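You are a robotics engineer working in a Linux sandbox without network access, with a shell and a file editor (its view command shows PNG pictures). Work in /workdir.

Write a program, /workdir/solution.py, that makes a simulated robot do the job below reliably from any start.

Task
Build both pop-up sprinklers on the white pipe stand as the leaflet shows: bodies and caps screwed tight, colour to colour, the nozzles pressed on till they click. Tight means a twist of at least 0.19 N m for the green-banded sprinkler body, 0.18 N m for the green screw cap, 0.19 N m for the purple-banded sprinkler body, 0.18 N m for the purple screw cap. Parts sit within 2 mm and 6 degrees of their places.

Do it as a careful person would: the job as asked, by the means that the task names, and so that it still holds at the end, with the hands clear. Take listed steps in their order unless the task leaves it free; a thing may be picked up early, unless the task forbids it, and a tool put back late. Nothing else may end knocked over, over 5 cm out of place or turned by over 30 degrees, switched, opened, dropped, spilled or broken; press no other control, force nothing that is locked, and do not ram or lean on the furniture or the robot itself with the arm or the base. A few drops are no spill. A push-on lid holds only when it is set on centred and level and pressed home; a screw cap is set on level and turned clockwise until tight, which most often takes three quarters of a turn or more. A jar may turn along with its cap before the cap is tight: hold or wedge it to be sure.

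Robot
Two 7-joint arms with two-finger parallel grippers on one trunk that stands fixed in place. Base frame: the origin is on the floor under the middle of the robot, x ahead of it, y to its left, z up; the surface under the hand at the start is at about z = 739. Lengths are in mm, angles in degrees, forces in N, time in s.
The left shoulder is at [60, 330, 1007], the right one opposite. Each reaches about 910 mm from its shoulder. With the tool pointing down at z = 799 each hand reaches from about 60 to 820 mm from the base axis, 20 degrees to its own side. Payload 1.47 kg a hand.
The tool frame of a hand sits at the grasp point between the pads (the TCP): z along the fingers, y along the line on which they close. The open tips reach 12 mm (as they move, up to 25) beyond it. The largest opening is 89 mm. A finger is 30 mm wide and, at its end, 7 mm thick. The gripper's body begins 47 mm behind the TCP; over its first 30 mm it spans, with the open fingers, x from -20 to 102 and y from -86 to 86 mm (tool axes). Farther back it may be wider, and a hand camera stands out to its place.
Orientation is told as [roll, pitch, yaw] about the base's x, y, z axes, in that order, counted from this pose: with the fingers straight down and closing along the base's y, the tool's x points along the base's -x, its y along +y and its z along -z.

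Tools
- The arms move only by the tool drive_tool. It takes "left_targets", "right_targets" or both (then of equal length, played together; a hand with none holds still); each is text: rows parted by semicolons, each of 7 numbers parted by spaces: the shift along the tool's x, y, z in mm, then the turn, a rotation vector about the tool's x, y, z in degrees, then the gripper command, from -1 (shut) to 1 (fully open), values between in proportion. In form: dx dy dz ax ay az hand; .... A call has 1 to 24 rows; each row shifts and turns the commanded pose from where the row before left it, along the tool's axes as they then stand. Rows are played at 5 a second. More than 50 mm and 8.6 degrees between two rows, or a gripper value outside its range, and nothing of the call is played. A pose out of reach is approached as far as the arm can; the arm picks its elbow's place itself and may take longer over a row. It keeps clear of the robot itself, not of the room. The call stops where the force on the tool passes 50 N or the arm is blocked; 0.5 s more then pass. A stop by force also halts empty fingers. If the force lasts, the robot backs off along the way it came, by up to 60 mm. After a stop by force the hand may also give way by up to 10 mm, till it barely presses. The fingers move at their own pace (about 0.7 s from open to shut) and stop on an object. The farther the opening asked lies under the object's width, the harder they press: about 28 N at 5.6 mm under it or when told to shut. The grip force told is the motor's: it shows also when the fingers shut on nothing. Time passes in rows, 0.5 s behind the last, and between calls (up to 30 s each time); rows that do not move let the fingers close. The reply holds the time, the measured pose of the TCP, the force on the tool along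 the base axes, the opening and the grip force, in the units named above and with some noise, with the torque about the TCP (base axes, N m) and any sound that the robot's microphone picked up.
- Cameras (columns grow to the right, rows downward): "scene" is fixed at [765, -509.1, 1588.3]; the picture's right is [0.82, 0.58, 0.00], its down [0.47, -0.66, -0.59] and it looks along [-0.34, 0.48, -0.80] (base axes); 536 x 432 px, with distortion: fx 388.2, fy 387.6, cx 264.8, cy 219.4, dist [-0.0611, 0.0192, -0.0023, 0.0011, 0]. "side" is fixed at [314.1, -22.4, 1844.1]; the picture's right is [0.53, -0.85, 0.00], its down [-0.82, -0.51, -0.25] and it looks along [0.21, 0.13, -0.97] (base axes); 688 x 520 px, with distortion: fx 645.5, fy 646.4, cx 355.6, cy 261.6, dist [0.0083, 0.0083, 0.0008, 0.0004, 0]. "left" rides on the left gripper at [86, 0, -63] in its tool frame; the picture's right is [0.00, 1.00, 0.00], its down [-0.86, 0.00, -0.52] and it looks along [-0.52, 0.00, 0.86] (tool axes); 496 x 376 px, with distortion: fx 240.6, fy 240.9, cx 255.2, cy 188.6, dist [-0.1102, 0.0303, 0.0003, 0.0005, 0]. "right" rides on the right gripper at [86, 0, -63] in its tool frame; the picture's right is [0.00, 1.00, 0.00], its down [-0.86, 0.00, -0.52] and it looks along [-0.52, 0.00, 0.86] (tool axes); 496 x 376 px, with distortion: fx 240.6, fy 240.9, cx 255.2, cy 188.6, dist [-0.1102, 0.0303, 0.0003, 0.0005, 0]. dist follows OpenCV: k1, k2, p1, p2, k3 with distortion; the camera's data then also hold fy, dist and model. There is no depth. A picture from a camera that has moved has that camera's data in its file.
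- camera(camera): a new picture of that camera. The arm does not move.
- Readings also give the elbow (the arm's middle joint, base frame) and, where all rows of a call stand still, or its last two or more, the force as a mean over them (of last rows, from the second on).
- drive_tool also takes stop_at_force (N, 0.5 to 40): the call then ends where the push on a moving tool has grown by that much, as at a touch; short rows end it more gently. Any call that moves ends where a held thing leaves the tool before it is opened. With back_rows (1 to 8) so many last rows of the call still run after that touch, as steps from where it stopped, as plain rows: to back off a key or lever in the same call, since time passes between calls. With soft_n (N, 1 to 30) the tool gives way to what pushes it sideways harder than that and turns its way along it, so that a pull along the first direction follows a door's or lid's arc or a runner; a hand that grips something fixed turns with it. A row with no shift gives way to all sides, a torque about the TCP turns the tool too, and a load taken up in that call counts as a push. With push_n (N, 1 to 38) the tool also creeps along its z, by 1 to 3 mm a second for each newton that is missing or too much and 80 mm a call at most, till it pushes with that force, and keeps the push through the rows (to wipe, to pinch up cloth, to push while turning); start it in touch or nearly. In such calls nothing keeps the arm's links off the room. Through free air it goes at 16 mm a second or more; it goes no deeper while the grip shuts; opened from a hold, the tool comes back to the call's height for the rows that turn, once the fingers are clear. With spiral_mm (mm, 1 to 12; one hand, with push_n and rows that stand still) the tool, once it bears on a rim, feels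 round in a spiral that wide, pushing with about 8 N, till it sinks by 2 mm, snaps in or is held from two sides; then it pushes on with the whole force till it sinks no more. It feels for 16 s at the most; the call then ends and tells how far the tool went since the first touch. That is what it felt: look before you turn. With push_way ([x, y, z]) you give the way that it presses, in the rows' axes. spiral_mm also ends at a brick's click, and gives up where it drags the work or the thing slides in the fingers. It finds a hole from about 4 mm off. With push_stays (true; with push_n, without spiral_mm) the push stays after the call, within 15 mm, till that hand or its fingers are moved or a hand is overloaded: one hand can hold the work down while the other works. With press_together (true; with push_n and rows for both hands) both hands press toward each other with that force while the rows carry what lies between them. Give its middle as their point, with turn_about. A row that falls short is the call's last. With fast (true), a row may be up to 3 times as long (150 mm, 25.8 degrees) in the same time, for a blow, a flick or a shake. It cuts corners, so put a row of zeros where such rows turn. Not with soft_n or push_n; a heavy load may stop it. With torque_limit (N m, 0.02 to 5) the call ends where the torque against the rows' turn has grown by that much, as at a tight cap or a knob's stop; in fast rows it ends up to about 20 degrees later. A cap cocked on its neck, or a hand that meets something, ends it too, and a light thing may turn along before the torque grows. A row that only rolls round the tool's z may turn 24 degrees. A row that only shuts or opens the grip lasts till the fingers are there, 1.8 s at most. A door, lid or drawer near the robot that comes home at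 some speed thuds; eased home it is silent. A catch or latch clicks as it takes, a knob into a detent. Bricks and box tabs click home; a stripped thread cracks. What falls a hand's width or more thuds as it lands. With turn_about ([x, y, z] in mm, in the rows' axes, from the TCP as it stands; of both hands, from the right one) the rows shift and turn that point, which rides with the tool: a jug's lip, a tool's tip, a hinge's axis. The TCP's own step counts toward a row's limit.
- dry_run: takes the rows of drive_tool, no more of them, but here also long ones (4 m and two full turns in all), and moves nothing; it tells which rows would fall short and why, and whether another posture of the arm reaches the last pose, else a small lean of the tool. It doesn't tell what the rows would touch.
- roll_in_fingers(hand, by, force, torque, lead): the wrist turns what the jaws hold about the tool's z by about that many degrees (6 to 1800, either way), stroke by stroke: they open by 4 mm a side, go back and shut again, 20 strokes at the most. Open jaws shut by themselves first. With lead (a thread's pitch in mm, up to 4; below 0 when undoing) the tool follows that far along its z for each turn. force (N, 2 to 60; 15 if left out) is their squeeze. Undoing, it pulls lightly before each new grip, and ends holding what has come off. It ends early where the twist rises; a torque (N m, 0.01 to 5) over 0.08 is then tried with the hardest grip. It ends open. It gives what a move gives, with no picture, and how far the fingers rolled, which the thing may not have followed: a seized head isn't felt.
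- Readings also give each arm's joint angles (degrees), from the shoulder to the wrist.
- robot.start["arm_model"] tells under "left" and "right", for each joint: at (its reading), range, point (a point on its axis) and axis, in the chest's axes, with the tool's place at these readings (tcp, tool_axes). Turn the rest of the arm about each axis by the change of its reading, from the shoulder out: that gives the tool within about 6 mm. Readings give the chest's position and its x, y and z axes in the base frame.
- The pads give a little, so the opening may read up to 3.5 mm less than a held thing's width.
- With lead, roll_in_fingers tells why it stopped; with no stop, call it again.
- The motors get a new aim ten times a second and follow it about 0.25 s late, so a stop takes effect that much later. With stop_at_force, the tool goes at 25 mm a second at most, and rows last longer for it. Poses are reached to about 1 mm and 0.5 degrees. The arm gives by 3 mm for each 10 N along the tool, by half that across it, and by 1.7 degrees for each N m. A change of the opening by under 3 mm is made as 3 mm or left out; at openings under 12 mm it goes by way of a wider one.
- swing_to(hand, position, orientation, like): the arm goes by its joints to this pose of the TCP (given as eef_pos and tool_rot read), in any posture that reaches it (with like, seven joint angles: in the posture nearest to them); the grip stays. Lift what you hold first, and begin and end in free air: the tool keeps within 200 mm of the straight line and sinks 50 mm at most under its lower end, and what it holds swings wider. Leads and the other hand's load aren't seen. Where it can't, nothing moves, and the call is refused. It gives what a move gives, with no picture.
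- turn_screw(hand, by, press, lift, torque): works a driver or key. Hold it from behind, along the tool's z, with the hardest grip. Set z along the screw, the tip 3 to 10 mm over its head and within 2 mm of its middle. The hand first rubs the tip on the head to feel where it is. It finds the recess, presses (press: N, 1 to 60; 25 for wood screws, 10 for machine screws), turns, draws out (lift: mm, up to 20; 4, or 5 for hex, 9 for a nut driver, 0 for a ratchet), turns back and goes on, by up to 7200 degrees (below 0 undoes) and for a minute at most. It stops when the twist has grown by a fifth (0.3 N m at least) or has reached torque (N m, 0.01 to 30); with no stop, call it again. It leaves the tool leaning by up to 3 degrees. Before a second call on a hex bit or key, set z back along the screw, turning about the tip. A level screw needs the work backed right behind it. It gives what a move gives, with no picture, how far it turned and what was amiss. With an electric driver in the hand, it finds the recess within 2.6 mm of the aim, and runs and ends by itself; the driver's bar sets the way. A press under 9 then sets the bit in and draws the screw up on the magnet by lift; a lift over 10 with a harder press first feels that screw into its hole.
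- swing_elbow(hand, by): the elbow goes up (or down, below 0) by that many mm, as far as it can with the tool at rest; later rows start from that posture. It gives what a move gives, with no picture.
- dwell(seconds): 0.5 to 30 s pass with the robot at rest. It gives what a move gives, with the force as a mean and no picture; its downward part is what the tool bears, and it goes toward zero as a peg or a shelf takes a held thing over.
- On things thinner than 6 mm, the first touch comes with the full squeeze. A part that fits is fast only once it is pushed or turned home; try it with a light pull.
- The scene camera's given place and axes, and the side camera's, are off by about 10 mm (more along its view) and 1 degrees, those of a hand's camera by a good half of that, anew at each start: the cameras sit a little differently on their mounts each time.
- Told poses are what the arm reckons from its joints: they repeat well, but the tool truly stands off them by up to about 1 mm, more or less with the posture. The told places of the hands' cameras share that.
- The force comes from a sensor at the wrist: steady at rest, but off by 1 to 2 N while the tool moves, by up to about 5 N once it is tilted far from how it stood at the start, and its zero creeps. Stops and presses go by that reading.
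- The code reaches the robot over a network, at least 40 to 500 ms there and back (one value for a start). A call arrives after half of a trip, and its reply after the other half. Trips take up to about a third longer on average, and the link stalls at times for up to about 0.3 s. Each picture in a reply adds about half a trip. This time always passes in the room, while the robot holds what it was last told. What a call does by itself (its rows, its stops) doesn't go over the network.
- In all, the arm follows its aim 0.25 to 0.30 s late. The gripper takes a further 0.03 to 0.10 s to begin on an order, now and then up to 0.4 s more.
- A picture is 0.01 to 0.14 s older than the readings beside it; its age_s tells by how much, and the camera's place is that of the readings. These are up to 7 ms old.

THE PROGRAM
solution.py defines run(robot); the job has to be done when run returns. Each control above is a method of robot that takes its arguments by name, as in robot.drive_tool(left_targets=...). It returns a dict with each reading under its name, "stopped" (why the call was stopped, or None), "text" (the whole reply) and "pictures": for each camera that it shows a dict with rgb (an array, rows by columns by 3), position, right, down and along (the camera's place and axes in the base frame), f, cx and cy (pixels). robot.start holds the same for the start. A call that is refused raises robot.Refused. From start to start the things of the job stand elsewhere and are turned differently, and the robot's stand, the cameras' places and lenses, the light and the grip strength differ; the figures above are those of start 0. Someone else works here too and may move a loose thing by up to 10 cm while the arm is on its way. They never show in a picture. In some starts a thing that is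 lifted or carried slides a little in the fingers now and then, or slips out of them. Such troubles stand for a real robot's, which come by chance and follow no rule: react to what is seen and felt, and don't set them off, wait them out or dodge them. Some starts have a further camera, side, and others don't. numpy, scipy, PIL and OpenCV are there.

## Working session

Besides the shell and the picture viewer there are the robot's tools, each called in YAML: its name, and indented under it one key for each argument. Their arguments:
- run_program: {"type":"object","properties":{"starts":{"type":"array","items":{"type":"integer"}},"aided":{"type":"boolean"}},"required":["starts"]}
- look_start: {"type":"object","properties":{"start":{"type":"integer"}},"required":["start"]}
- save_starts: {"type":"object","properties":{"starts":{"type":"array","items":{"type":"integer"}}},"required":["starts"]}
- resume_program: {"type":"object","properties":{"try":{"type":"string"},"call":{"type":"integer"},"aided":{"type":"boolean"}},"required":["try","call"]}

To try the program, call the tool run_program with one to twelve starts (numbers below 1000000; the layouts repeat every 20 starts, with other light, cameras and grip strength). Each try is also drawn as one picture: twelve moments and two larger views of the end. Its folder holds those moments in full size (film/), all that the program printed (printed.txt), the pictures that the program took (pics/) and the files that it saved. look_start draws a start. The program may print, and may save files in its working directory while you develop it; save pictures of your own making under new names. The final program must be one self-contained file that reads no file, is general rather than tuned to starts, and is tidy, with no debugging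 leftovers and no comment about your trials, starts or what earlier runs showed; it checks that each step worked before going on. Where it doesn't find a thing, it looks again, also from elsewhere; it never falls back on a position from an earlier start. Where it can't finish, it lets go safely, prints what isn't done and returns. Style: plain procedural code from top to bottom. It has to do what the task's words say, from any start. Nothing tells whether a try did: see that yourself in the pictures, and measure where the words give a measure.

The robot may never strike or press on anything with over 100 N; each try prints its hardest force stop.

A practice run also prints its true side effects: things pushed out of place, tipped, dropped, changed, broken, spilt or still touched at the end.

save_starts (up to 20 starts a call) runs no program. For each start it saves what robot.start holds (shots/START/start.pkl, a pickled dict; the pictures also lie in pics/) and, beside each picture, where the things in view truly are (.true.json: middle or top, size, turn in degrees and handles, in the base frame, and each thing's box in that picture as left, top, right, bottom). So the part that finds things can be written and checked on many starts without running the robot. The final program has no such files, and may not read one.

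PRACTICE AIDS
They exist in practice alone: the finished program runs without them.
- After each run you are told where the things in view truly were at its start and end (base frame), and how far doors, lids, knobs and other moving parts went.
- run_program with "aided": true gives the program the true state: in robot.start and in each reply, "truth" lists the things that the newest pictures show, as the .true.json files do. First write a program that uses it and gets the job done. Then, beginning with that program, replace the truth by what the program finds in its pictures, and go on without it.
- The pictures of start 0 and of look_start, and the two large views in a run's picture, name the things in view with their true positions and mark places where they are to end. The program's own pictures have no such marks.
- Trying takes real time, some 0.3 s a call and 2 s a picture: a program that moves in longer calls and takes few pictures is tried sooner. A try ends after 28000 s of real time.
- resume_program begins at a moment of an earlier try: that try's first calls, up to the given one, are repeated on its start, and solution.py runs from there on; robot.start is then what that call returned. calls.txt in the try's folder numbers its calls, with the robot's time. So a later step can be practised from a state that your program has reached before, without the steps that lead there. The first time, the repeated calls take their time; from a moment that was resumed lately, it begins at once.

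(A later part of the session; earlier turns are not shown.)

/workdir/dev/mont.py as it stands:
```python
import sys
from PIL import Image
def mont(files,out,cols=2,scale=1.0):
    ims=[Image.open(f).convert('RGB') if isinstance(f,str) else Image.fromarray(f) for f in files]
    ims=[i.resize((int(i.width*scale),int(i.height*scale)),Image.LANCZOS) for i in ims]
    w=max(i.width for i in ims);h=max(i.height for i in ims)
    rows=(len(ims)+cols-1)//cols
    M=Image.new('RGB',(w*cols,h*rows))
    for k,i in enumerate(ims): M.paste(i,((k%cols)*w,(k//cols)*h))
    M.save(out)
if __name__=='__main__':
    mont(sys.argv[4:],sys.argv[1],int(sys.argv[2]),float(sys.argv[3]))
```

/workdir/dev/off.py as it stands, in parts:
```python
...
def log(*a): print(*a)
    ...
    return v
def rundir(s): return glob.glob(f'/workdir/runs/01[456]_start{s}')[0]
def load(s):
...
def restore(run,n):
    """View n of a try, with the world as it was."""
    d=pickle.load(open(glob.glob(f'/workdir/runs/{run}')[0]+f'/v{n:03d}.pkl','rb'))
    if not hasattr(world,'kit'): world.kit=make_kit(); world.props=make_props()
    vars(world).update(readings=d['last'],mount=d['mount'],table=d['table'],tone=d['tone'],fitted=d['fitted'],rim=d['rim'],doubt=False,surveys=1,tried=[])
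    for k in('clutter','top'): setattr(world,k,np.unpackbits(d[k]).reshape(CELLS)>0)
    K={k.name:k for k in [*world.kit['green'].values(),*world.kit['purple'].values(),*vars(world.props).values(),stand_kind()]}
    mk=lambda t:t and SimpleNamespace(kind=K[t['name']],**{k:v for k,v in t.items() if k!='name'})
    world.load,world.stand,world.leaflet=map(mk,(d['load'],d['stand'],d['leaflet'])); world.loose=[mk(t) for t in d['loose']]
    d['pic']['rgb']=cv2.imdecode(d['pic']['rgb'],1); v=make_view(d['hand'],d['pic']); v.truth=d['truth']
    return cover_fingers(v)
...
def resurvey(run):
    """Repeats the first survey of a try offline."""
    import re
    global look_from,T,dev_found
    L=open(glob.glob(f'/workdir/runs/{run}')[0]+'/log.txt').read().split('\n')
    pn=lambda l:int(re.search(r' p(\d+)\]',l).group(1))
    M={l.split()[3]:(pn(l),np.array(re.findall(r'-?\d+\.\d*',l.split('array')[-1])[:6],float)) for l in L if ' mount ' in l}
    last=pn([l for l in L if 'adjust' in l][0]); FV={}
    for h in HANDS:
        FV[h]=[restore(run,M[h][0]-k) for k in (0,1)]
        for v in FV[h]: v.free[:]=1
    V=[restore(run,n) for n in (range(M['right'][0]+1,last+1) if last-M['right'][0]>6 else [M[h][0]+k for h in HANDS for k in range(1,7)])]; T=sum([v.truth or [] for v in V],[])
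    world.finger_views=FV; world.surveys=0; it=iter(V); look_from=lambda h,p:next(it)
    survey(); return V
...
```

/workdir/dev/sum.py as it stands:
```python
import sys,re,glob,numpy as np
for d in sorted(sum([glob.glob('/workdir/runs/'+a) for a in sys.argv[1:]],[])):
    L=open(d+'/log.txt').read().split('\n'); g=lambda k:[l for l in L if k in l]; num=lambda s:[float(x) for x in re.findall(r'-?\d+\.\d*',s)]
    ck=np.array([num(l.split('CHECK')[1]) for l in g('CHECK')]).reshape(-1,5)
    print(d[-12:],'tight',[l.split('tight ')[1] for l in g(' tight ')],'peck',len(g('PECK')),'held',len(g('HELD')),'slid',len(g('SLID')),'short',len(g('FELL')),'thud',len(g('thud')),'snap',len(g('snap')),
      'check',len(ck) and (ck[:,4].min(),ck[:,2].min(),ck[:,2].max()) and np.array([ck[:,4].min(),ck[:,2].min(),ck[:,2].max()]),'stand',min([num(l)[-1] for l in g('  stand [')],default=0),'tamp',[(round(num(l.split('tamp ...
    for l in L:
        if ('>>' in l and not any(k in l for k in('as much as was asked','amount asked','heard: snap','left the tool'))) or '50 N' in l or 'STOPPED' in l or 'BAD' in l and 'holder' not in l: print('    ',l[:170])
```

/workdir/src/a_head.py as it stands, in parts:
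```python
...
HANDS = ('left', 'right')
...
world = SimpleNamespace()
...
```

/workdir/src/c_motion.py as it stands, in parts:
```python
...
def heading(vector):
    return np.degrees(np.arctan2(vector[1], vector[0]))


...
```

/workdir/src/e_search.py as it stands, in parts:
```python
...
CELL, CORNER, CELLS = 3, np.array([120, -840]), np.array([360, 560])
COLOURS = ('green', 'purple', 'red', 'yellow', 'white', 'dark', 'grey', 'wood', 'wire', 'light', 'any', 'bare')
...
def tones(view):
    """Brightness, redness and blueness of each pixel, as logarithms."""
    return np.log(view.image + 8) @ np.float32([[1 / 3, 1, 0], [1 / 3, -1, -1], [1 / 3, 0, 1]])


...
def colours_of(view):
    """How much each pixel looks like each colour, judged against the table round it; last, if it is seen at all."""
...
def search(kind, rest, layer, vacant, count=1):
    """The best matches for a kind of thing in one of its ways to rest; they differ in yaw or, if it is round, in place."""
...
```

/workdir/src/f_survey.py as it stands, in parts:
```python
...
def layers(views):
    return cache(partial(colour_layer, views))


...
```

run_program:
  starts: [95,91,80,81,82,83]
  aided: true

```text
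start 95: the program ran to its end; ended at 2718 s after 1766 calls; force stops 0; side effects: none; picture: runs/026_start95/film.png
truly, at the start (base frame, mm): white pipe stand middle [602.0, 141.0, 775.0], turned -99.0 degrees; short riser stem middle [780.0, 238.0, 798.0], turned -109.0 degrees; short riser spring middle [502.0, 526.0, 778.0], turned -48.0 degrees; wiper seal middle [623.0, 328.0, 756.0], turned -122.0 degrees; nozzle filter middle [556.0, 484.0, 760.0], turned -125.0 degrees; tall riser stem middle [408.0, -375.0, 816.0], turned -176.0 degrees; tall riser spring middle [346.0, -215.0, 808.0], turned -104.0 degrees; wiper seal middle [531.0, -147.0, 756.0], turned 39.0 degrees; nozzle filter middle [456.0, -147.0, 760.0], turned 37.0 degrees; green-banded sprinkler body middle [755.0, 319.0, 767.0], turned -161.0 degrees; green screw cap middle [750.0, 493.0, 758.0], turned 104.0 degrees; yellow spray nozzle middle [720.0, 417.0, 757.0], turned 27.0 degrees; purple-banded sprinkler body middle [522.0, -322.0, 767.0], turned 51.0 degrees; purple screw cap middle [747.0, -243.0, 758.0], turned -128.0 degrees; red spray nozzle middle [665.0, -128.0, 757.0], turned 97.0 degrees; wooden parts holder middle [353.0, -186.0, 768.0], turned -104.0 degrees
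truly, at the end (base frame, mm): white pipe stand middle [600.0, 135.0, 775.0], turned -101.0 degrees; short riser stem middle [596.0, 198.0, 856.0], turned -127.0 degrees; short riser spring middle [596.0, 198.0, 840.0], turned -93.0 degrees; wiper seal middle [596.0, 198.0, 878.0], turned -138.0 degrees; nozzle filter middle [595.0, 197.0, 897.0], turned 177.0 degrees; tall riser stem middle [574.0, 80.0, 874.0], turned -145.0 degrees; wiper seal middle [574.0, 79.0, 913.0], turned 44.0 degrees; nozzle filter middle [574.0, 80.0, 932.0], turned 54.0 degrees; green-banded sprinkler body middle [596.0, 197.0, 833.0], turned -126.0 degrees; green screw cap middle [596.0, 197.0, 875.0], turned -149.0 degrees; yellow spray nozzle middle [596.0, 198.0, 908.0], turned 10.0 degrees; purple-banded sprinkler body middle [574.0, 79.0, 851.0], turned -58.0 degrees; purple screw cap middle [574.0, 79.0, 910.0], turned 42.0 degrees; red spray nozzle middle [574.0, 79.0, 943.0], turned 119.0 degrees; wooden parts holder middle [548.0, 416.0, 768.0], turned -97.0 degrees
Trying again: the right arm did not get aside.
Trying again: the right arm did not get aside.
Trying again: the right arm did not get aside.
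Trying again: the right arm did not get aside.
Trying again: the right arm did not get aside.
Trying again: the right arm did not get aside.
Both sprinklers are built.

start 91: the program ran to its end; ended at 2948 s after 1674 calls; force stops 0; side effects: none; picture: runs/026_start91/film.png
truly, at the start (base frame, mm): white pipe stand middle [415.0, 214.0, 772.0], turned 108.0 degrees; short riser stem middle [604.0, 191.0, 795.0], turned -14.0 degrees; short riser spring middle [468.0, 548.0, 775.0], turned 105.0 degrees; wiper seal middle [644.0, 333.0, 753.0], turned -42.0 degrees; nozzle filter middle [307.0, 362.0, 757.0], turned 110.0 degrees; tall riser stem middle [393.0, -24.0, 813.0], turned 121.0 degrees; tall riser spring middle [569.0, -104.0, 805.0], turned -53.0 degrees; wiper seal middle [718.0, 71.0, 753.0], turned -53.0 degrees; nozzle filter middle [667.0, -68.0, 757.0], turned -123.0 degrees; green-banded sprinkler body middle [577.0, 500.0, 764.0], turned -85.0 degrees; green screw cap middle [468.0, 471.0, 755.0], turned -72.0 degrees; yellow spray nozzle middle [612.0, 140.0, 754.0], turned -109.0 degrees; purple-banded sprinkler body middle [700.0, -246.0, 764.0], turned 22.0 degrees; purple screw cap middle [552.0, -272.0, 755.0], turned -80.0 degrees; red spray nozzle middle [547.0, -206.0, 754.0], turned -174.0 degrees; wooden parts holder middle [551.0, -80.0, 765.0], turned -53.0 degrees
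truly, at the end (base frame, mm): white pipe stand middle [411.0, 216.0, 772.0], turned 107.0 degrees; short riser stem middle [443.0, 163.0, 853.0], turned -30.0 degrees; short riser spring middle [442.0, 162.0, 837.0], turned 49.0 degrees; wiper seal middle [409.0, 278.0, 910.0], turned -70.0 degrees; nozzle filter middle [409.0, 278.0, 929.0], turned 87.0 degrees; tall riser stem middle [409.0, 278.0, 871.0], turned 154.0 degrees; tall riser spring middle [408.0, 278.0, 855.0], turned -25.0 degrees; wiper seal middle [443.0, 163.0, 875.0], turned -55.0 degrees; nozzle filter middle [444.0, 164.0, 894.0], turned -93.0 degrees; green-banded sprinkler body middle [443.0, 162.0, 830.0], turned 153.0 degrees; green screw cap middle [443.0, 162.0, 872.0], turned 27.0 degrees; yellow spray nozzle middle [443.0, 163.0, 905.0], turned -119.0 degrees; purple-banded sprinkler body middle [409.0, 277.0, 848.0], turned -129.0 degrees; purple screw cap middle [409.0, 277.0, 907.0], turned 69.0 degrees; red spray nozzle middle [409.0, 278.0, 939.0], turned -137.0 degrees; wooden parts holder middle [328.0, 491.0, 765.0], turned -78.0 degrees
Trying again: the purple body is not under the hand.
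Trying again: the purple body is not where it was.
Both sprinklers are built.

start 80: the program ran to its end; ended at 2478 s after 1557 calls; force stops 0; side effects: none; picture: runs/026_start80/film.png
truly, at the start (base frame, mm): white pipe stand middle [520.0, 86.0, 762.0], turned -78.0 degrees; short riser stem middle [349.0, 259.0, 785.0], turned 155.0 degrees; short riser spring middle [328.0, 456.0, 766.0], turned -28.0 degrees; wiper seal middle [710.0, 201.0, 743.0], turned 146.0 degrees; nozzle filter middle [518.0, 261.0, 747.0], turned -48.0 degrees; tall riser stem middle [687.0, -39.0, 803.0], turned 101.0 degrees; tall riser spring middle [423.0, -285.0, 795.0], turned -108.0 degrees; wiper seal middle [770.0, -220.0, 743.0], turned 34.0 degrees; nozzle filter middle [553.0, -313.0, 747.0], turned 98.0 degrees; green-banded sprinkler body middle [583.0, 440.0, 754.0], turned 14.0 degrees; green screw cap middle [363.0, 69.0, 745.0], turned 111.0 degrees; yellow spray nozzle middle [720.0, 87.0, 744.0], turned 92.0 degrees; purple-banded sprinkler body middle [590.0, -125.0, 754.0], turned -12.0 degrees; purple screw cap middle [595.0, -238.0, 745.0], turned 77.0 degrees; red spray nozzle middle [375.0, -52.0, 744.0], turned 107.0 degrees; wooden parts holder middle [433.0, -256.0, 755.0], turned -108.0 degrees
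truly, at the end (base frame, mm): white pipe stand middle [518.0, 82.0, 762.0], turned -80.0 degrees; short riser stem middle [492.0, 139.0, 843.0], turned 128.0 degrees; short riser spring middle [491.0, 139.0, 828.0], turned -83.0 degrees; wiper seal middle [492.0, 138.0, 865.0], turned 145.0 degrees; nozzle filter middle [493.0, 139.0, 884.0], turned -58.0 degrees; tall riser stem middle [514.0, 20.0, 861.0], turned 109.0 degrees; wiper seal middle [514.0, 20.0, 900.0], turned 59.0 degrees; nozzle filter middle [515.0, 20.0, 919.0], turned 136.0 degrees; green-banded sprinkler body middle [493.0, 138.0, 820.0], turned -166.0 degrees; green screw cap middle [493.0, 138.0, 862.0], turned -114.0 degrees; yellow spray nozzle middle [492.0, 139.0, 895.0], turned 96.0 degrees; purple-banded sprinkler body middle [514.0, 20.0, 838.0], turned 74.0 degrees; purple screw cap middle [514.0, 20.0, 897.0], turned -114.0 degrees; red spray nozzle middle [514.0, 20.0, 930.0], turned 125.0 degrees; wooden parts holder middle [379.0, 420.0, 755.0], turned -84.0 degrees
Both sprinklers are built.

start 81: the program ran to its end; ended at 2974 s after 1696 calls; force stops 0; side effects: none; picture: runs/026_start81/film.png
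truly, at the start (base frame, mm): white pipe stand middle [498.0, 100.0, 761.0], turned 137.0 degrees; short riser stem middle [345.0, 283.0, 784.0], turned -177.0 degrees; short riser spring middle [529.0, 416.0, 764.0], turned -40.0 degrees; wiper seal middle [399.0, 605.0, 741.0], turned 24.0 degrees; nozzle filter middle [664.0, 270.0, 745.0], turned -68.0 degrees; tall riser stem middle [745.0, 74.0, 801.0], turned -89.0 degrees; tall riser spring middle [573.0, -296.0, 794.0], turned -105.0 degrees; wiper seal middle [747.0, -272.0, 741.0], turned 51.0 degrees; nozzle filter middle [462.0, -91.0, 745.0], turned 63.0 degrees; green-banded sprinkler body middle [561.0, 335.0, 753.0], turned -130.0 degrees; green screw cap middle [539.0, 518.0, 743.0], turned 12.0 degrees; yellow spray nozzle middle [714.0, 432.0, 743.0], turned -71.0 degrees; purple-banded sprinkler body middle [700.0, 300.0, 753.0], turned 95.0 degrees; purple screw cap middle [465.0, -175.0, 743.0], turned 44.0 degrees; red spray nozzle middle [739.0, -83.0, 743.0], turned -68.0 degrees; wooden parts holder middle [389.0, 448.0, 753.0], turned -84.0 degrees
truly, at the end (base frame, mm): white pipe stand middle [493.0, 99.0, 761.0], turned 136.0 degrees; short riser stem middle [546.0, 68.0, 842.0], turned 158.0 degrees; short riser spring middle [545.0, 69.0, 826.0], turned -68.0 degrees; wiper seal middle [460.0, 152.0, 898.0], turned -42.0 degrees; nozzle filter middle [459.0, 152.0, 917.0], turned -79.0 degrees; tall riser stem middle [459.0, 152.0, 859.0], turned -100.0 degrees; tall riser spring middle [458.0, 151.0, 844.0], turned -64.0 degrees; wiper seal middle [546.0, 68.0, 863.0], turned 85.0 degrees; nozzle filter middle [546.0, 68.0, 882.0], turned 72.0 degrees; green-banded sprinkler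 body middle [546.0, 68.0, 819.0], turned 121.0 degrees; green screw cap middle [546.0, 68.0, 860.0], turned 94.0 degrees; yellow spray nozzle middle [546.0, 68.0, 893.0], turned -114.0 degrees; purple-banded sprinkler body middle [460.0, 152.0, 837.0], turned -122.0 degrees; purple screw cap middle [460.0, 152.0, 895.0], turned -156.0 degrees; red spray nozzle middle [459.0, 152.0, 928.0], turned 46.0 degrees; wooden parts holder middle [389.0, 448.0, 753.0], turned -84.0 degrees
Trying again: the red nozzle has left the fingers.
Both sprinklers are built.

start 82: the program ran to its end; ended at 2574 s after 1643 calls; force stops 0; side effects: none; picture: runs/026_start82/film.png
truly, at the start (base frame, mm): white pipe stand middle [619.0, 214.0, 773.0], turned 9.0 degrees; short riser stem middle [450.0, 449.0, 796.0], turned -71.0 degrees; short riser spring middle [432.0, 255.0, 776.0], turned -39.0 degrees; wiper seal middle [569.0, 384.0, 753.0], turned -126.0 degrees; nozzle filter middle [362.0, 504.0, 757.0], turned -55.0 degrees; tall riser stem middle [684.0, -46.0, 813.0], turned 18.0 degrees; tall riser spring middle [452.0, -212.0, 805.0], turned -78.0 degrees; wiper seal middle [654.0, -140.0, 753.0], turned -44.0 degrees; nozzle filter middle [546.0, -166.0, 757.0], turned -100.0 degrees; green-banded sprinkler body middle [693.0, 498.0, 765.0], turned -35.0 degrees; green screw cap middle [503.0, 589.0, 755.0], turned 151.0 degrees; yellow spray nozzle middle [351.0, 304.0, 755.0], turned -109.0 degrees; purple-banded sprinkler body middle [500.0, -31.0, 765.0], turned 67.0 degrees; purple screw cap middle [430.0, 166.0, 755.0], turned 55.0 degrees; red spray nozzle middle [600.0, -171.0, 755.0], turned 132.0 degrees; wooden parts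 holder middle [395.0, 543.0, 765.0], turned -82.0 degrees
truly, at the end (base frame, mm): white pipe stand middle [615.0, 219.0, 773.0], turned 4.0 degrees; short riser stem middle [556.0, 200.0, 854.0], turned -106.0 degrees; short riser spring middle [555.0, 200.0, 838.0], turned -56.0 degrees; wiper seal middle [556.0, 200.0, 875.0], turned -158.0 degrees; nozzle filter middle [555.0, 200.0, 894.0], turned -82.0 degrees; tall riser stem middle [675.0, 210.0, 871.0], turned 31.0 degrees; tall riser spring middle [676.0, 211.0, 855.0], turned -56.0 degrees; wiper seal middle [675.0, 209.0, 910.0], turned -9.0 degrees; nozzle filter middle [676.0, 209.0, 930.0], turned -67.0 degrees; green-banded sprinkler body middle [556.0, 200.0, 831.0], turned -161.0 degrees; green screw cap middle [556.0, 200.0, 872.0], turned -130.0 degrees; yellow spray nozzle middle [556.0, 200.0, 905.0], turned -118.0 degrees; purple-banded sprinkler body middle [676.0, 209.0, 848.0], turned -51.0 degrees; purple screw cap middle [676.0, 209.0, 907.0], turned -160.0 degrees; red spray nozzle middle [676.0, 210.0, 940.0], turned 169.0 degrees; wooden parts holder middle [395.0, 543.0, 765.0], turned -82.0 degrees
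Both sprinklers are built.

start 83: the program ran to its end; ended at 2371 s after 1576 calls; force stops 0; side effects: none; picture: runs/026_start83/film.png
truly, at the start (base frame, mm): white pipe stand middle [592.0, -8.0, 772.0], turned -103.0 degrees; short riser stem middle [901.0, 318.0, 795.0], turned -22.0 degrees; short riser spring middle [481.0, 152.0, 775.0], turned -163.0 degrees; wiper seal middle [545.0, 217.0, 752.0], turned 101.0 degrees; nozzle filter middle [544.0, 488.0, 756.0], turned -157.0 degrees; tall riser stem middle [735.0, -67.0, 812.0], turned 118.0 degrees; tall riser spring middle [457.0, -414.0, 805.0], turned -122.0 degrees; wiper seal middle [430.0, -59.0, 752.0], turned 32.0 degrees; nozzle filter middle [507.0, -215.0, 756.0], turned 124.0 degrees; green-banded sprinkler body middle [420.0, 170.0, 764.0], turned -95.0 degrees; green screw cap middle [804.0, 431.0, 754.0], turned -30.0 degrees; yellow spray nozzle middle [691.0, 164.0, 754.0], turned 52.0 degrees; purple-banded sprinkler body middle [634.0, -320.0, 764.0], turned -142.0 degrees; purple screw cap middle [437.0, 36.0, 754.0], turned -86.0 degrees; red spray nozzle middle [416.0, -231.0, 754.0], turned -123.0 degrees; wooden parts holder middle [473.0, -388.0, 764.0], turned -122.0 degrees
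truly, at the end (base frame, mm): white pipe stand middle [590.0, -11.0, 772.0], turned -104.0 degrees; short riser stem middle [590.0, 52.0, 853.0], turned -55.0 degrees; short riser spring middle [589.0, 52.0, 837.0], turned -171.0 degrees; wiper seal middle [589.0, 52.0, 875.0], turned 84.0 degrees; nozzle filter middle [590.0, 51.0, 895.0], turned -174.0 degrees; tall riser stem middle [561.0, -66.0, 870.0], turned 121.0 degrees; tall riser spring middle [562.0, -65.0, 855.0], turned -82.0 degrees; wiper seal middle [561.0, -65.0, 910.0], turned 18.0 degrees; nozzle filter middle [561.0, -66.0, 929.0], turned 135.0 degrees; green-banded sprinkler body middle [590.0, 51.0, 830.0], turned -173.0 degrees; green screw cap middle [590.0, 51.0, 872.0], turned 66.0 degrees; yellow spray nozzle middle [590.0, 52.0, 905.0], turned 46.0 degrees; purple-banded sprinkler body middle [561.0, -65.0, 848.0], turned 75.0 degrees; purple screw cap middle [561.0, -65.0, 907.0], turned 55.0 degrees; red spray nozzle middle [561.0, -66.0, 940.0], turned -114.0 degrees; wooden parts holder middle [473.0, -388.0, 764.0], turned -122.0 degrees
Both sprinklers are built.
```

```bash
cd /workdir && python3 dev/sum.py '026*' | cut -c1-260; grep -n -B6 -A3 'RETRY' runs/026_start95/log.txt | cut -c1-260 | head -90
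```

```text
/026_start80 tight ['0.32 3', '0.32 3', '0.36 3', '0.33 3'] peck 0 held 0 slid 0 short 0 thud 0 snap 2 check [ 0.91 -2.13 -0.04] stand 1.27 tamp [(10, 0.5), (10, 0.9), (22, 0.1), (22, 0.2)]
/026_start81 tight ['0.33 3', '0.31 3', '0.33 3', '0.33 3'] peck 0 held 0 slid 2 short 0 thud 0 snap 2 check [ 1.23 -0.73  1.33] stand 1.3 tamp [(9, 0.8), (11, 0.6), (25, -0.4)]
/026_start82 tight ['0.31 3', '0.32 3', '0.31 3', '0.33 3'] peck 1 held 0 slid 0 short 0 thud 0 snap 2 check [ 1.34 -0.88  1.16] stand 1.31 tamp [(10, 0.3), (8, 1.5)]
     [119 p16]    survey seal [875. -27. 753.] 0 score 0.59 0.47 1.1 err 247.8 BAD
     [119 p16]    survey short spring [ 454. -214.  778.] 0 score 0.44 0.66 1.27 err 469.7 BAD
     [119 p16]    survey filter [ 907. -715.  757.] 0 score 0.23 0.58 0.92 err 657.1 BAD
/026_start83 tight ['0.32 3', '0.31 3', '0.31 3', '0.33 3'] peck 0 held 0 slid 1 short 0 thud 0 snap 2 check [ 1.18 -1.86  1.27] stand 1.3 tamp [(9, 0.8), (8, 0.3)]
/026_start91 tight ['0.31 3', '0.33 3', '0.32 3', '0.34 3'] peck 0 held 0 slid 0 short 0 thud 0 snap 2 check [ 1.18 -0.62  1.05] stand 1.23 tamp [(8, 0.6), (8, 1.1)]
/026_start95 tight ['0.31 3', '0.31 3', '0.34 3', '0.32 3'] peck 0 held 0 slid 0 short 14 thud 0 snap 2 check [ 1.27 -1.43  0.64] stand 1.34 tamp [(10, 0.1), (8, -0.4), (28, -1.0), (27, -1.1)]
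106-[970 p63]   gripped 16.5 16.6 [   0.79    0.04   -0.27 -360.2     0.1     0.3 ] [0. 0. 0. 0. 0. 0.] [ 0.   0.  -0.6]
107-[971 p64]   load [ 0.   0.3  0.2 -0.2] [0.85] [0.85] -0.3 16.5
108-[992 p64] HIGH CARRY 36
109-[996 p64] FELL SHORT right [ 564.   43. 1088.   37.    0.    0.] [ 564.   43. 1086.   37.    0.    8.] [175.4 -51.6 -92.3  62.4 -57.6  97.7  24.7] None
110-[996 p64] UNWIND [175.4 -51.6 -92.3  62.4 -57.6  97.7  24.7]
111-[999 p64] FELL SHORT right [ 564.   43. 1088.   37.    0.    0.] [ 564.   43. 1086.   37.    0.    8.] [175.4 -51.6 -92.3  62.4 -57.6  97.7  24.7] None
112:[999 p64] RETRY the right arm did not get aside
113-[1001 p64] HIGH CARRY 5
114-[1005 p64] FELL SHORT right [ 563.   44. 1088.   37.    0.    0.] [ 563.   45. 1086.   37.    0.    8.] [175.6 -51.6 -92.3  62.4 -57.6  97.7  24.4] None
115-[1005 p64] UNWIND [175.6 -51.6 -92.3  62.4 -57.6  97.7  24.4]
116-[1008 p64] FELL SHORT right [ 563.   45. 1088.   37.    0.    0.] [ 563.   44. 1086.   37.    0.    8.] [175.6 -51.6 -92.3  62.4 -57.6  97.7  24.4] None
117:[1008 p64] RETRY the right arm did not get aside
118-[1010 p64] HIGH CARRY 5
119-[1014 p64] FELL SHORT right [ 563.   45. 1088.   37.    0.    0.] [ 563.   45. 1086.   37.    0.    8.] [175.6 -51.6 -92.3  62.4 -57.6  97.7  24.4] None
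120-[1014 p64] UNWIND [175.6 -51.6 -92.3  62.4 -57.6  97.7  24.4]
121-[1017 p64] FELL SHORT right [ 563.   45. 1088.   37.    0.    0.] [ 563.   44. 1086.   37.    0.    8.] [175.6 -51.6 -92.3  62.4 -57.6  97.7  24.4] None
122:[1017 p64] RETRY the right arm did not get aside
123-[1020 p64] HIGH CARRY 5
124-[1023 p64] FELL SHORT right [ 561.   46. 1088.   37.   -0.    0.] [ 561.   45. 1087.   37.   -0.    9.] [175.1 -51.4 -92.   63.3 -57.7  97.1  24.7] None
125-[1023 p64] UNWIND [175.1 -51.4 -92.   63.3 -57.7  97.1  24.7]
126-[1027 p64] FELL SHORT right [ 561.   45. 1088.   37.   -0.    0.] [ 561.   45. 1087.   37.   -0.    9.] [175.1 -51.4 -92.   63.3 -57.7  97.1  24.7] None
127:[1027 p64] RETRY the right arm did not get aside
128-[1029 p64] HIGH CARRY 5
129-[1032 p64] FELL SHORT right [ 561.   46. 1088.   37.   -0.    0.] [ 561.   46. 1086.   37.   -0.    9.] [175.2 -51.5 -92.   63.3 -57.7  97.   24.8] None
130-[1032 p64] UNWIND [175.2 -51.5 -92.   63.3 -57.7  97.   24.8]
131-[1036 p64] FELL SHORT right [ 561.   46. 1088.   37.   -0.    0.] [ 561.   46. 1086.   37.   -0.    9.] [175.2 -51.5 -92.   63.3 -57.7  97.   24.8] None
132:[1036 p64] RETRY the right arm did not get aside
133-[1038 p64] HIGH CARRY 5
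134-[1042 p64] FELL SHORT right [ 560.   48. 1088.   37.   -0.    0.] [ 560.   48. 1086.   37.   -0.    9.] [175.3 -51.4 -92.   63.4 -57.7  97.   25. ] None
135-[1042 p64] UNWIND [175.3 -51.4 -92.   63.4 -57.7  97.   25. ]
136-[1045 p64] FELL SHORT right [ 560.   48. 1088.   37.   -0.    0.] [ 560.   48. 1086.   37.   -0.    9.] [175.3 -51.4 -92.   63.4 -57.7  97.   25. ] None
137:[1045 p64] RETRY the right arm did not get aside
138-[1047 p64] HIGH CARRY 5
139-[1051 p64] FELL SHORT right [ 560.   49. 1088.   37.   -0.    0.] [ 560.   49. 1086.   37.   -0.    9.] [175.5 -51.4 -92.1  63.2 -57.7  97.1  25. ] None
140-[1051 p64] UNWIND [175.5 -51.4 -92.1  63.2 -57.7  97.1  25. ]
```

```bash
cd /workdir && sed -n '98,107p;141,156p' runs/026_start95/log.txt | cut -c1-220; grep -n 'time\|drive' runs/026_start95/calls.txt | head -2 | cut -c1-300; awk '$0 ~ /9[6-9][0-9]\.[0-9] s|100[0-1]\.[0-9] s/' runs/026_start95/calls.txt | cut -c1-260 | head -40; grep -n "survey\|MISS\|RETRY" runs/026_start82/log.txt | cut -c1-200 | head -50
```

```text
[918 p58]   stand [-0.  -0.1  0. ] 1.45
[918 p58]   CHECK [-0.31 -0.13 -0.32] 0.75 1.52
[918 p58] PLAN tall stem [ 409. -375.  750.] 25 ('right', (8.0, 359.21371115557963, 1), True)
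[942 p60]   near (0.98, 'stand')
[942 p60]   stand [-0.2  0.4 -0.2] 1.49
[958 p62]   near (0.84, 'holder')
[958 p62]    close tall stem [ 409. -375.  816.] 0 score 0.65 0.84 1.71 err 0.5 
[963 p63]   low [ 0.01 -0.08 -0.02] z -0.41 0.83 0.81 0.95
[970 p63]   gripped 16.5 16.6 [   0.79    0.04   -0.27 -360.2     0.1     0.3 ] [0. 0. 0. 0. 0. 0.] [ 0.   0.  -0.6]
[971 p64]   load [ 0.   0.3  0.2 -0.2] [0.85] [0.85] -0.3 16.5
[1054 p64] FELL SHORT right [ 560.   49. 1088.   37.   -0.    0.] [ 560.   49. 1086.   37.   -0.    9.] [175.5 -51.4 -92.1  63.2 -57.7  97.1  25. ] None
[1064 p65]   load [-0.6  1.   0.2  0. ] [0.9] [0.88] -0.4 16.5
[1064 p65]   aim [ 0.41  0.05 -0.  ] 0.66 [0. 0. 0.] 0.66
[1109 p65]   FITTED tall stem [ 0.3  0.1 -0. ] [ 0.1 -0.   2.3] False
[1121 p66]   TRUTH tall riser stem [576.0, 82.0, 874.0] -139.0 0 [807.0, 941.0]
[1126 p67]   near (0.99, 'red nozzle')
[1126 p67]   stand [ 0.2 -0.3 -0. ] 1.43
[1126 p67]   CHECK [ 0.48  0.12 -0.38] 0.8 1.59
[1126 p67] PLAN short spring [502. 526. 749.] 0 ('left', (0.0, 24.376593103364854, 1), True)
[1153 p69]   near (0.96, 'holder')
[1153 p69]   stand [-0.1 -0.2  0.5] 1.43
[1169 p71]   near (0.98, 'holder')
[1169 p71]    close short spring [502. 526. 779.] 0 score 0.76 0.87 1.9 err 0.4 
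[1174 p72]   low [0.01 0.07 0.33] z -0.18 0.86 0.82 0.99
[1186 p72]   gripped 21.6 22.4 [ 0.57 -0.29  0.08 -0.08 -0.2   0.1 ] [ 0.  -0.1  0.   0.   0.   0. ] [-0.2  0.1 -0. ]
[1187 p73]   load [-0.3 -0.  -0.8  1. ] [0.87] [0.87] 0.3 21.6
3:3 9.9 s drive_tool
4:4 11.3 s drive_tool
594 960.2 s drive_tool
595 961.1 s drive_tool
596 962.0 s drive_tool
597 963.2 s dwell
598 963.3 s camera
599 965.5 s drive_tool
600 966.4 s drive_tool
601 967.3 s drive_tool
602 968.4 s drive_tool
603 969.5 s drive_tool
604 970.6 s dwell
605 970.7 s camera
606 972.8 s drive_tool
607 980.1 s drive_tool
608 985.5 s drive_tool
609 991.0 s drive_tool
610 991.9 s drive_tool
611 992.8 s drive_tool
612 993.7 s drive_tool
613 994.6 s drive_tool
614 995.5 s drive_tool
615 996.4 s drive_tool
616 997.2 s drive_tool
617 998.1 s drive_tool
618 999.0 s drive_tool
619 1001.1 s drive_tool
1274 1960.6 s drive_tool
1275 1961.5 s drive_tool
1276 1962.4 s drive_tool
1277 1963.3 s drive_tool
1278 1964.2 s drive_tool
1279 1965.2 s drive_tool
1280 1966.9 s drive_tool
1281 1968.0 s dwell
1282 1968.2 s camera
1283 1969.6 s drive_tool
1284 1977.1 s drive_tool
1285 1982.6 s drive_tool
1286 1988.1 s drive_tool
1287 1989.5 s drive_tool
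4:[119 p16]    survey red nozzle [ 601. -170.  754.] 0 score 0.81 0.77 1.77 err 1.1 
5:[119 p16]    survey tall stem [684. -44. 812.] 0 score 0.73 0.88 1.83 err 1.6 
6:[119 p16]    survey seal [ 654. -139.  753.] 0 score 0.77 0.87 1.59 err 0.9 
7:[119 p16]    survey seal [875. -27. 753.] 0 score 0.59 0.47 1.1 err 247.8 BAD
8:[119 p16]    survey holder [ 446. -182.  745.] 0 score 0.57 0.83 1.35 err 0.7 
9:[119 p16]    survey short spring [ 454. -214.  778.] 0 score 0.44 0.66 1.27 err 469.7 BAD
10:[119 p16]    survey tall spring [ 453. -213.  807.] 0 score 0.51 0.79 1.5 err 0.8 
11:[119 p16]    survey filter [ 546. -166.  757.] 0 score 0.64 0.96 1.74 err 0.3 
12:[119 p16]    survey filter [ 907. -715.  757.] 0 score 0.23 0.58 0.92 err 657.1 BAD
13:[119 p16] MISSING, found ['red nozzle', 'tall stem', 'seal', 'seal', 'holder', 'short spring', 'tall spring', 'filter', 'filter']
16:[249 p28]    survey green body [693. 499. 764.] 90 score 0.32 0.83 1.59 err 1.3 
17:[249 p28]    survey purple body [500. -30. 764.] 90 score 0.64 0.84 1.57 err 0.6 
18:[249 p28]    survey green cap [502. 590. 755.] 0 score 0.65 0.83 1.7 err 1.5 
19:[249 p28]    survey purple cap [430. 167. 755.] 0 score 0.62 0.85 1.78 err 1.1 
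20:[249 p28]    survey yellow nozzle [351. 306. 755.] 0 score 0.81 0.86 1.78 err 1.7 
21:[249 p28]    survey red nozzle [ 600. -170.  754.] 0 score 0.79 0.83 1.81 err 1.1 
22:[249 p28]    survey short stem [450. 450. 795.] 0 score 0.69 0.81 1.69 err 1.0 
23:[249 p28]    survey tall stem [684. -45. 812.] 0 score 0.75 0.86 1.82 err 1.4 
24:[249 p28]    survey seal [568. 385. 753.] 0 score 0.83 0.85 1.62 err 1.5 
25:[249 p28]    survey seal [ 654. -139.  753.] 0 score 0.72 0.88 1.58 err 1.0 
26:[249 p28]    survey holder [ 446. -183.  745.] 0 score 0.64 0.83 1.26 err 0.5 
27:[249 p28]    survey holder [395. 544. 746.] 0 score 0.73 0.87 1.44 err 1.5 
28:[249 p28]    survey short spring [431. 255. 775.] 0 score 0.77 0.87 1.85 err 0.7 
29:[249 p28]    survey tall spring [ 452. -212.  806.] 0 score 0.54 0.78 1.51 err 0.3 
30:[249 p28]    survey filter [361. 505. 758.] 0 score 0.72 0.96 1.78 err 1.7 
31:[249 p28]    survey filter [ 546. -166.  757.] 0 score 0.63 0.93 1.71 err 0.4 
```

```bash
cd /workdir && head -16 runs/026_start82/log.txt | cut -c1-250 | grep -v survey; cat > /tmp/a.py <<'E'
exec(open('/workdir/dev/off.py').read())
V=[restore('026_start82',n) for n in range(1,18)]
print(world.leaflet.foot, heading(world.leaflet.turn[:,0]), world.leaflet.score, world.rim[[0,99,199,299]], world.stand.foot, world.tone)
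ims=[v.image.astype(np.uint8) for v in V[:16]]
mont(ims,'v/a.png',4,.7)
cv2.imwrite('v/b.png',np.uint8(world.top*120+world.clutter*100)[::-1,::-1])
E
OMP_NUM_THREADS=1 python3 /tmp/a.py
```

```text
[16 p2] mount left [(array([ 1.97,  4.32, 11.2 , -0.26,  0.07, -0.08]), 0.97)]
[75 p10] mount right [(array([ 3.36,  3.57, -2.51, -0.49, -0.04,  0.04]), 1.0)]
[119 p16] adjust [-0.09  0.12 -0.04  0.07  0.01 -0.08 -0.03  0.56 -0.21  0.3  -0.01 -0.09  0.18]
[119 p16] MISSING, found ['red nozzle', 'tall stem', 'seal', 'seal', 'holder', 'short spring', 'tall spring', 'filter', 'filter']
[119 p16] adjust [ 0.02 -0.01 -0.05 -0.01  0.    0.03 -0.03 -0.01  0.09  0.01  0.01  0.   -0.02]
[119 p16] table 745.6 stand [621.1 200.5 745.6] 0.25 0.71
[ 888.01 -459.94  745.59] -84.0 0.21566666666666656 [[  547.77   -54.44   745.59]
 [  180.53   -99.53   745.59]
 [  349.93 -1479.17   745.59]
 [  717.17 -1434.08   745.59]] [621.14 200.52 745.57] {'left': array([ 5.  ,  0.13, -0.22], dtype=float32), 'right': array([ 5.  ,  0.14, -0.24], dtype=float32)}
```

View /workdir/v/a.png

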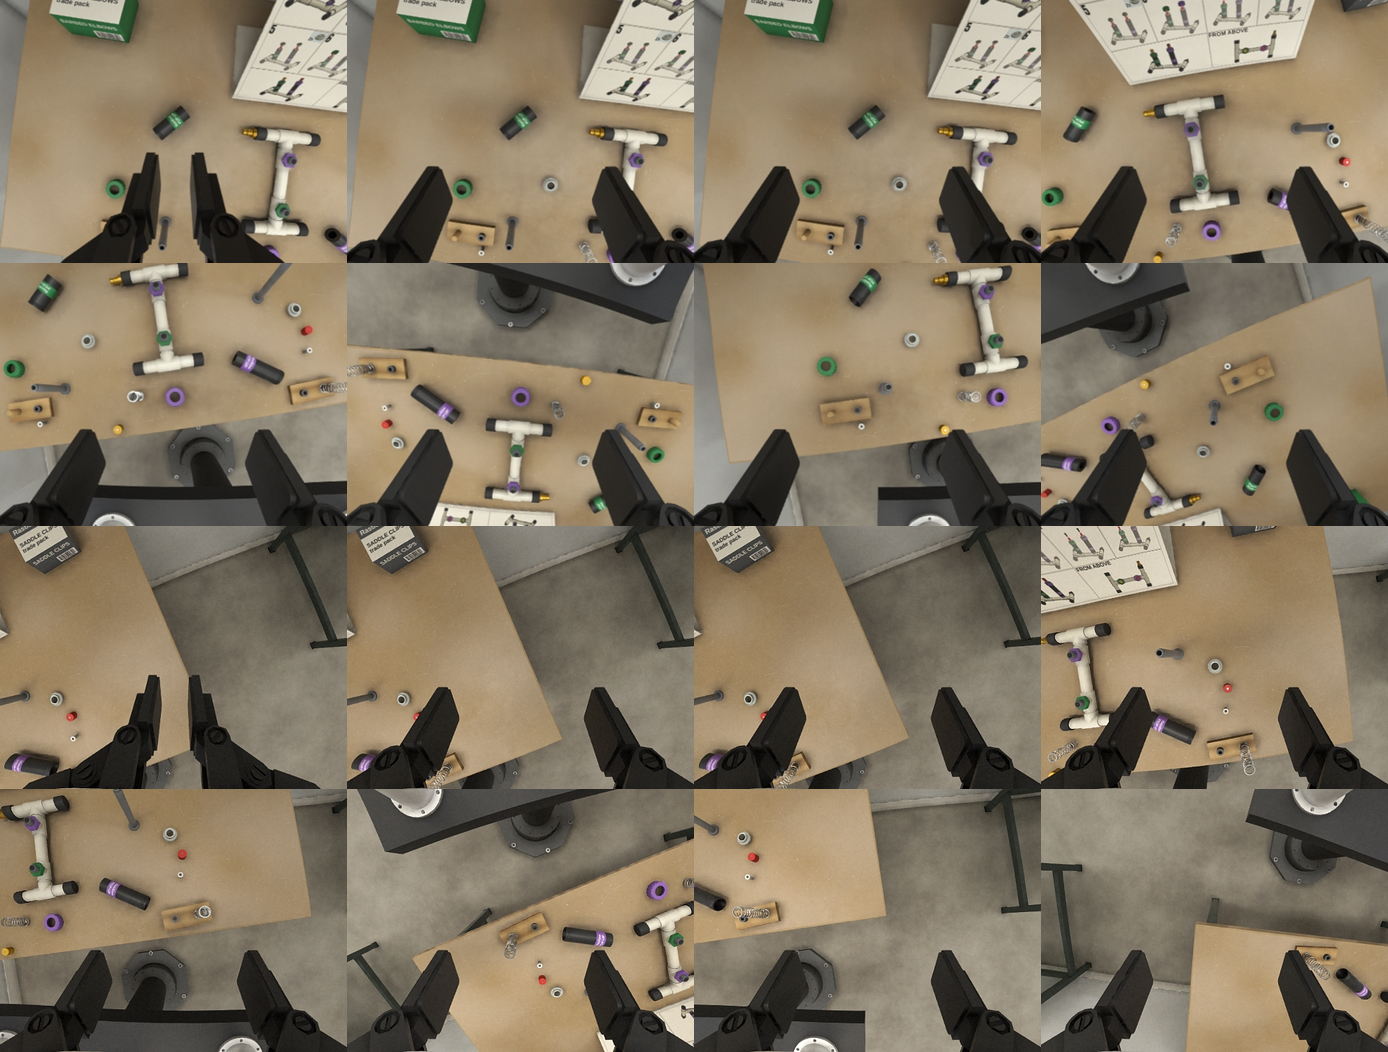

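```bash
cd /workdir && cat > /tmp/a.py <<'E'
exec(open('/workdir/dev/off.py').read())
V=[restore('026_start82',n) for n in [*range(3,9),*range(11,17)]]
restore('026_start82',17)
layer=layers(V)
t=search(world.props.table,(0,0),layer,np.ones(CELLS,bool),10)
for x in t: print(x.foot,heading(x.turn[:,0]),x.score)
cv2.imwrite('v/b.png',cv2.resize(layer(0)[COLOURS.index('bare')][::-1,::-1],None,fx=2,fy=2))
restore('026_start82',30); print(world.rim[[0,99,199,299]])
E
OMP_NUM_THREADS=1 python3 /tmp/a.py
```

```text
[ 336.58 -537.06  745.57] -111.5 0.20926666666666585
[ 333.27 -552.37  745.57] -109.99999999999999 0.19719999999999935
[ 397.6  -659.35  745.57] -101.0 0.22939999999999927
[ 397.43 -668.58  745.57] -100.0 0.2069999999999992
[ 195.19 -547.69  745.57] -91.5 0.23016666666666616
[170.5  185.72 745.57] -85.5 0.2449999999999988
[347.14 169.63 745.57] -81.5 0.3182666666666657
[350.03 169.21 745.57] -80.0 0.286999999999999
[ 175.72 -681.2   745.57] -75.0 0.22013333333333268
[472.52 136.08 745.57] -69.0 0.20189999999999872
[[ 615.3   912.42  745.57]
 [ 249.36  857.73  745.57]
 [ 454.81 -517.    745.57]
 [ 820.75 -462.31  745.57]]
```

View /workdir/v/b.png

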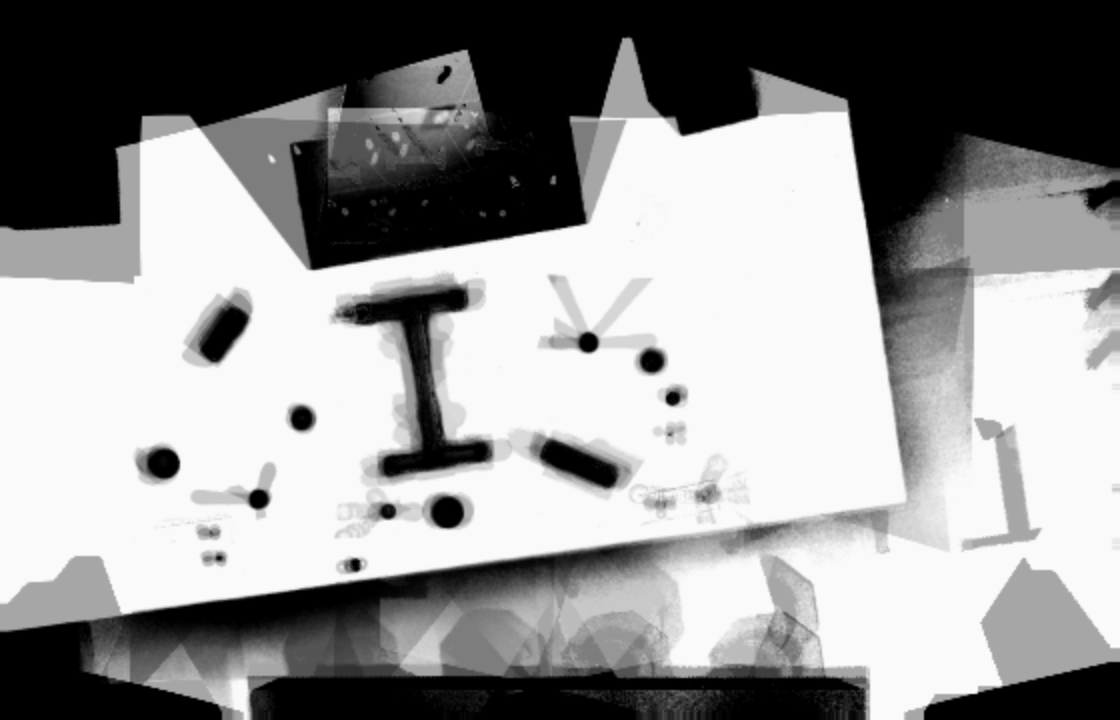

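```bash
cd /workdir && ls runs | grep -v '^00\|^01[0-8]' | tr '\n' ' '; cat > dev/t50.py <<'E'
exec(open('/workdir/dev/off.py').read())
import re
def survey_views(run):
    L=open(glob.glob(f'/workdir/runs/{run}')[0]+'/log.txt').read().split('\n')
    pn=lambda l:int(re.search(r' p(\d+)\]',l).group(1))
    M={l.split()[3]:pn(l) for l in L if ' mount ' in l}
    last=pn([l for l in L if 'adjust' in l][0])
    V=[restore(run,n) for n in (range(M['right']+1,last+1) if last-M['right']>6 else [M[h]+k for h in HANDS for k in range(1,7)])]
    restore(run,last+1); return V
if __name__=='__main__':
  ims=[]
  for d in sorted(sum([glob.glob('/workdir/runs/'+a) for a in sys.argv[1:]],[])):
    run=os.path.basename(d); V=survey_views(run); out=[]
    for mode in (0,1):
        if mode:
            for v in V:
                c=colours_of(v); c[...,COLOURS.index('bare')]=np.exp(-(((cv2.GaussianBlur(tones(v),(0,0),1)-world.tone[v.hand])/[0.6,0.08,0.11])**2).sum(2))*v.free
        layer=layers(V)
        t=search(world.props.table,(0,0),layer,np.ones(CELLS,bool),25); t.sort(key=lambda x:-x.score)
        f=[x for x in t if norm(x.foot-t[0].foot)>120]
        out+=[t[0].foot[:2].round(),round(heading(t[0].turn[:,0]),1),round(t[0].score,2),round(f[0].score,2) if f else 0,'|']
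    ims.append(cv2.cvtColor(layer(0)[COLOURS.index('bare')][::-1,::-1].copy(),cv2.COLOR_GRAY2RGB))
    print(run,*out,((world.stand.foot-t[0].foot)@t[0].turn)[:2].round(),flush=True)
  mont(ims,'v/a.png',6,.45)
E
OMP_NUM_THREADS=1 timeout 570 python3 dev/t50.py '019*' '020*' '021*' '022*' '026*'
```

```text
019_start21 019_start22 019_start23 019_start24 019_start25 019_start26 019_start32 019_start33 019_start36 019_start37 020_start61 020_start77 021_start60 021_start65 021_start67 021_start68 021_start69 021_start70 021_start71 021_start74 021_start75 021_start78 021_start79 022_start60 022_start65 022_start67 022_start68 022_start69 022_start71 023_start48 023_start49 023_start74 024_start48 024_start49 024_start74 025_start48 025_start49 025_start74 025_start78 026_start80 026_start81 026_start82 026_start83 026_start91 026_start95 019_start21 [329.  77.] -83.5 0.66 0.29 | [326.  77.] -84.0 0.67 0.21 | [-15. 185.]
019_start22 [347. 173.] -81.5 0.38 0.24 | [347. 173.] -82.0 0.4 0.21 | [ 10. 275.]
019_start23 [364.  54.] -99.5 0.76 0.3 | [364.  54.] -99.5 0.69 0.24 | [ 23. 220.]
019_start24 [335. 169.] -102.0 0.66 0.29 | [338. 166.] -102.0 0.6 0.2 | [ -2. 219.]
019_start25 [363. -46.] -93.0 0.68 0.41 | [360. -43.] -93.5 0.65 0.22 | [-27. 253.]
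019_start26 [266.  43.] -80.0 0.63 0.24 | [266.  43.] -80.0 0.65 0.22 | [-126.  232.]
019_start32 [335.  55.] -80.5 0.76 0.24 | [335.  55.] -80.5 0.66 0.23 | [ 23. 243.]
019_start33 [281. -11.] -79.5 0.63 0.32 | [281. -11.] -79.5 0.62 0.22 | [ 14. 238.]
019_start36 [210. -52.] -92.5 0.79 0.31 | [213. -56.] -92.0 0.68 0.24 | [ 12. 240.]Traceback (most recent call last):
  File "/workdir/dev/t50.py", line 13, in <module>
    run=os.path.basename(d); V=survey_views(run); out=[]
                               ~~~~~~~~~~~~^^^^^
  File "/workdir/dev/t50.py", line 9, in survey_views
    restore(run,last+1); return V
    ~~~~~~~^^^^^^^^^^^^
  File "<string>", line 42, in restore
FileNotFoundError: [Errno 2] No such file or directory: '/workdir/runs/019_start37/v017.pkl'
```

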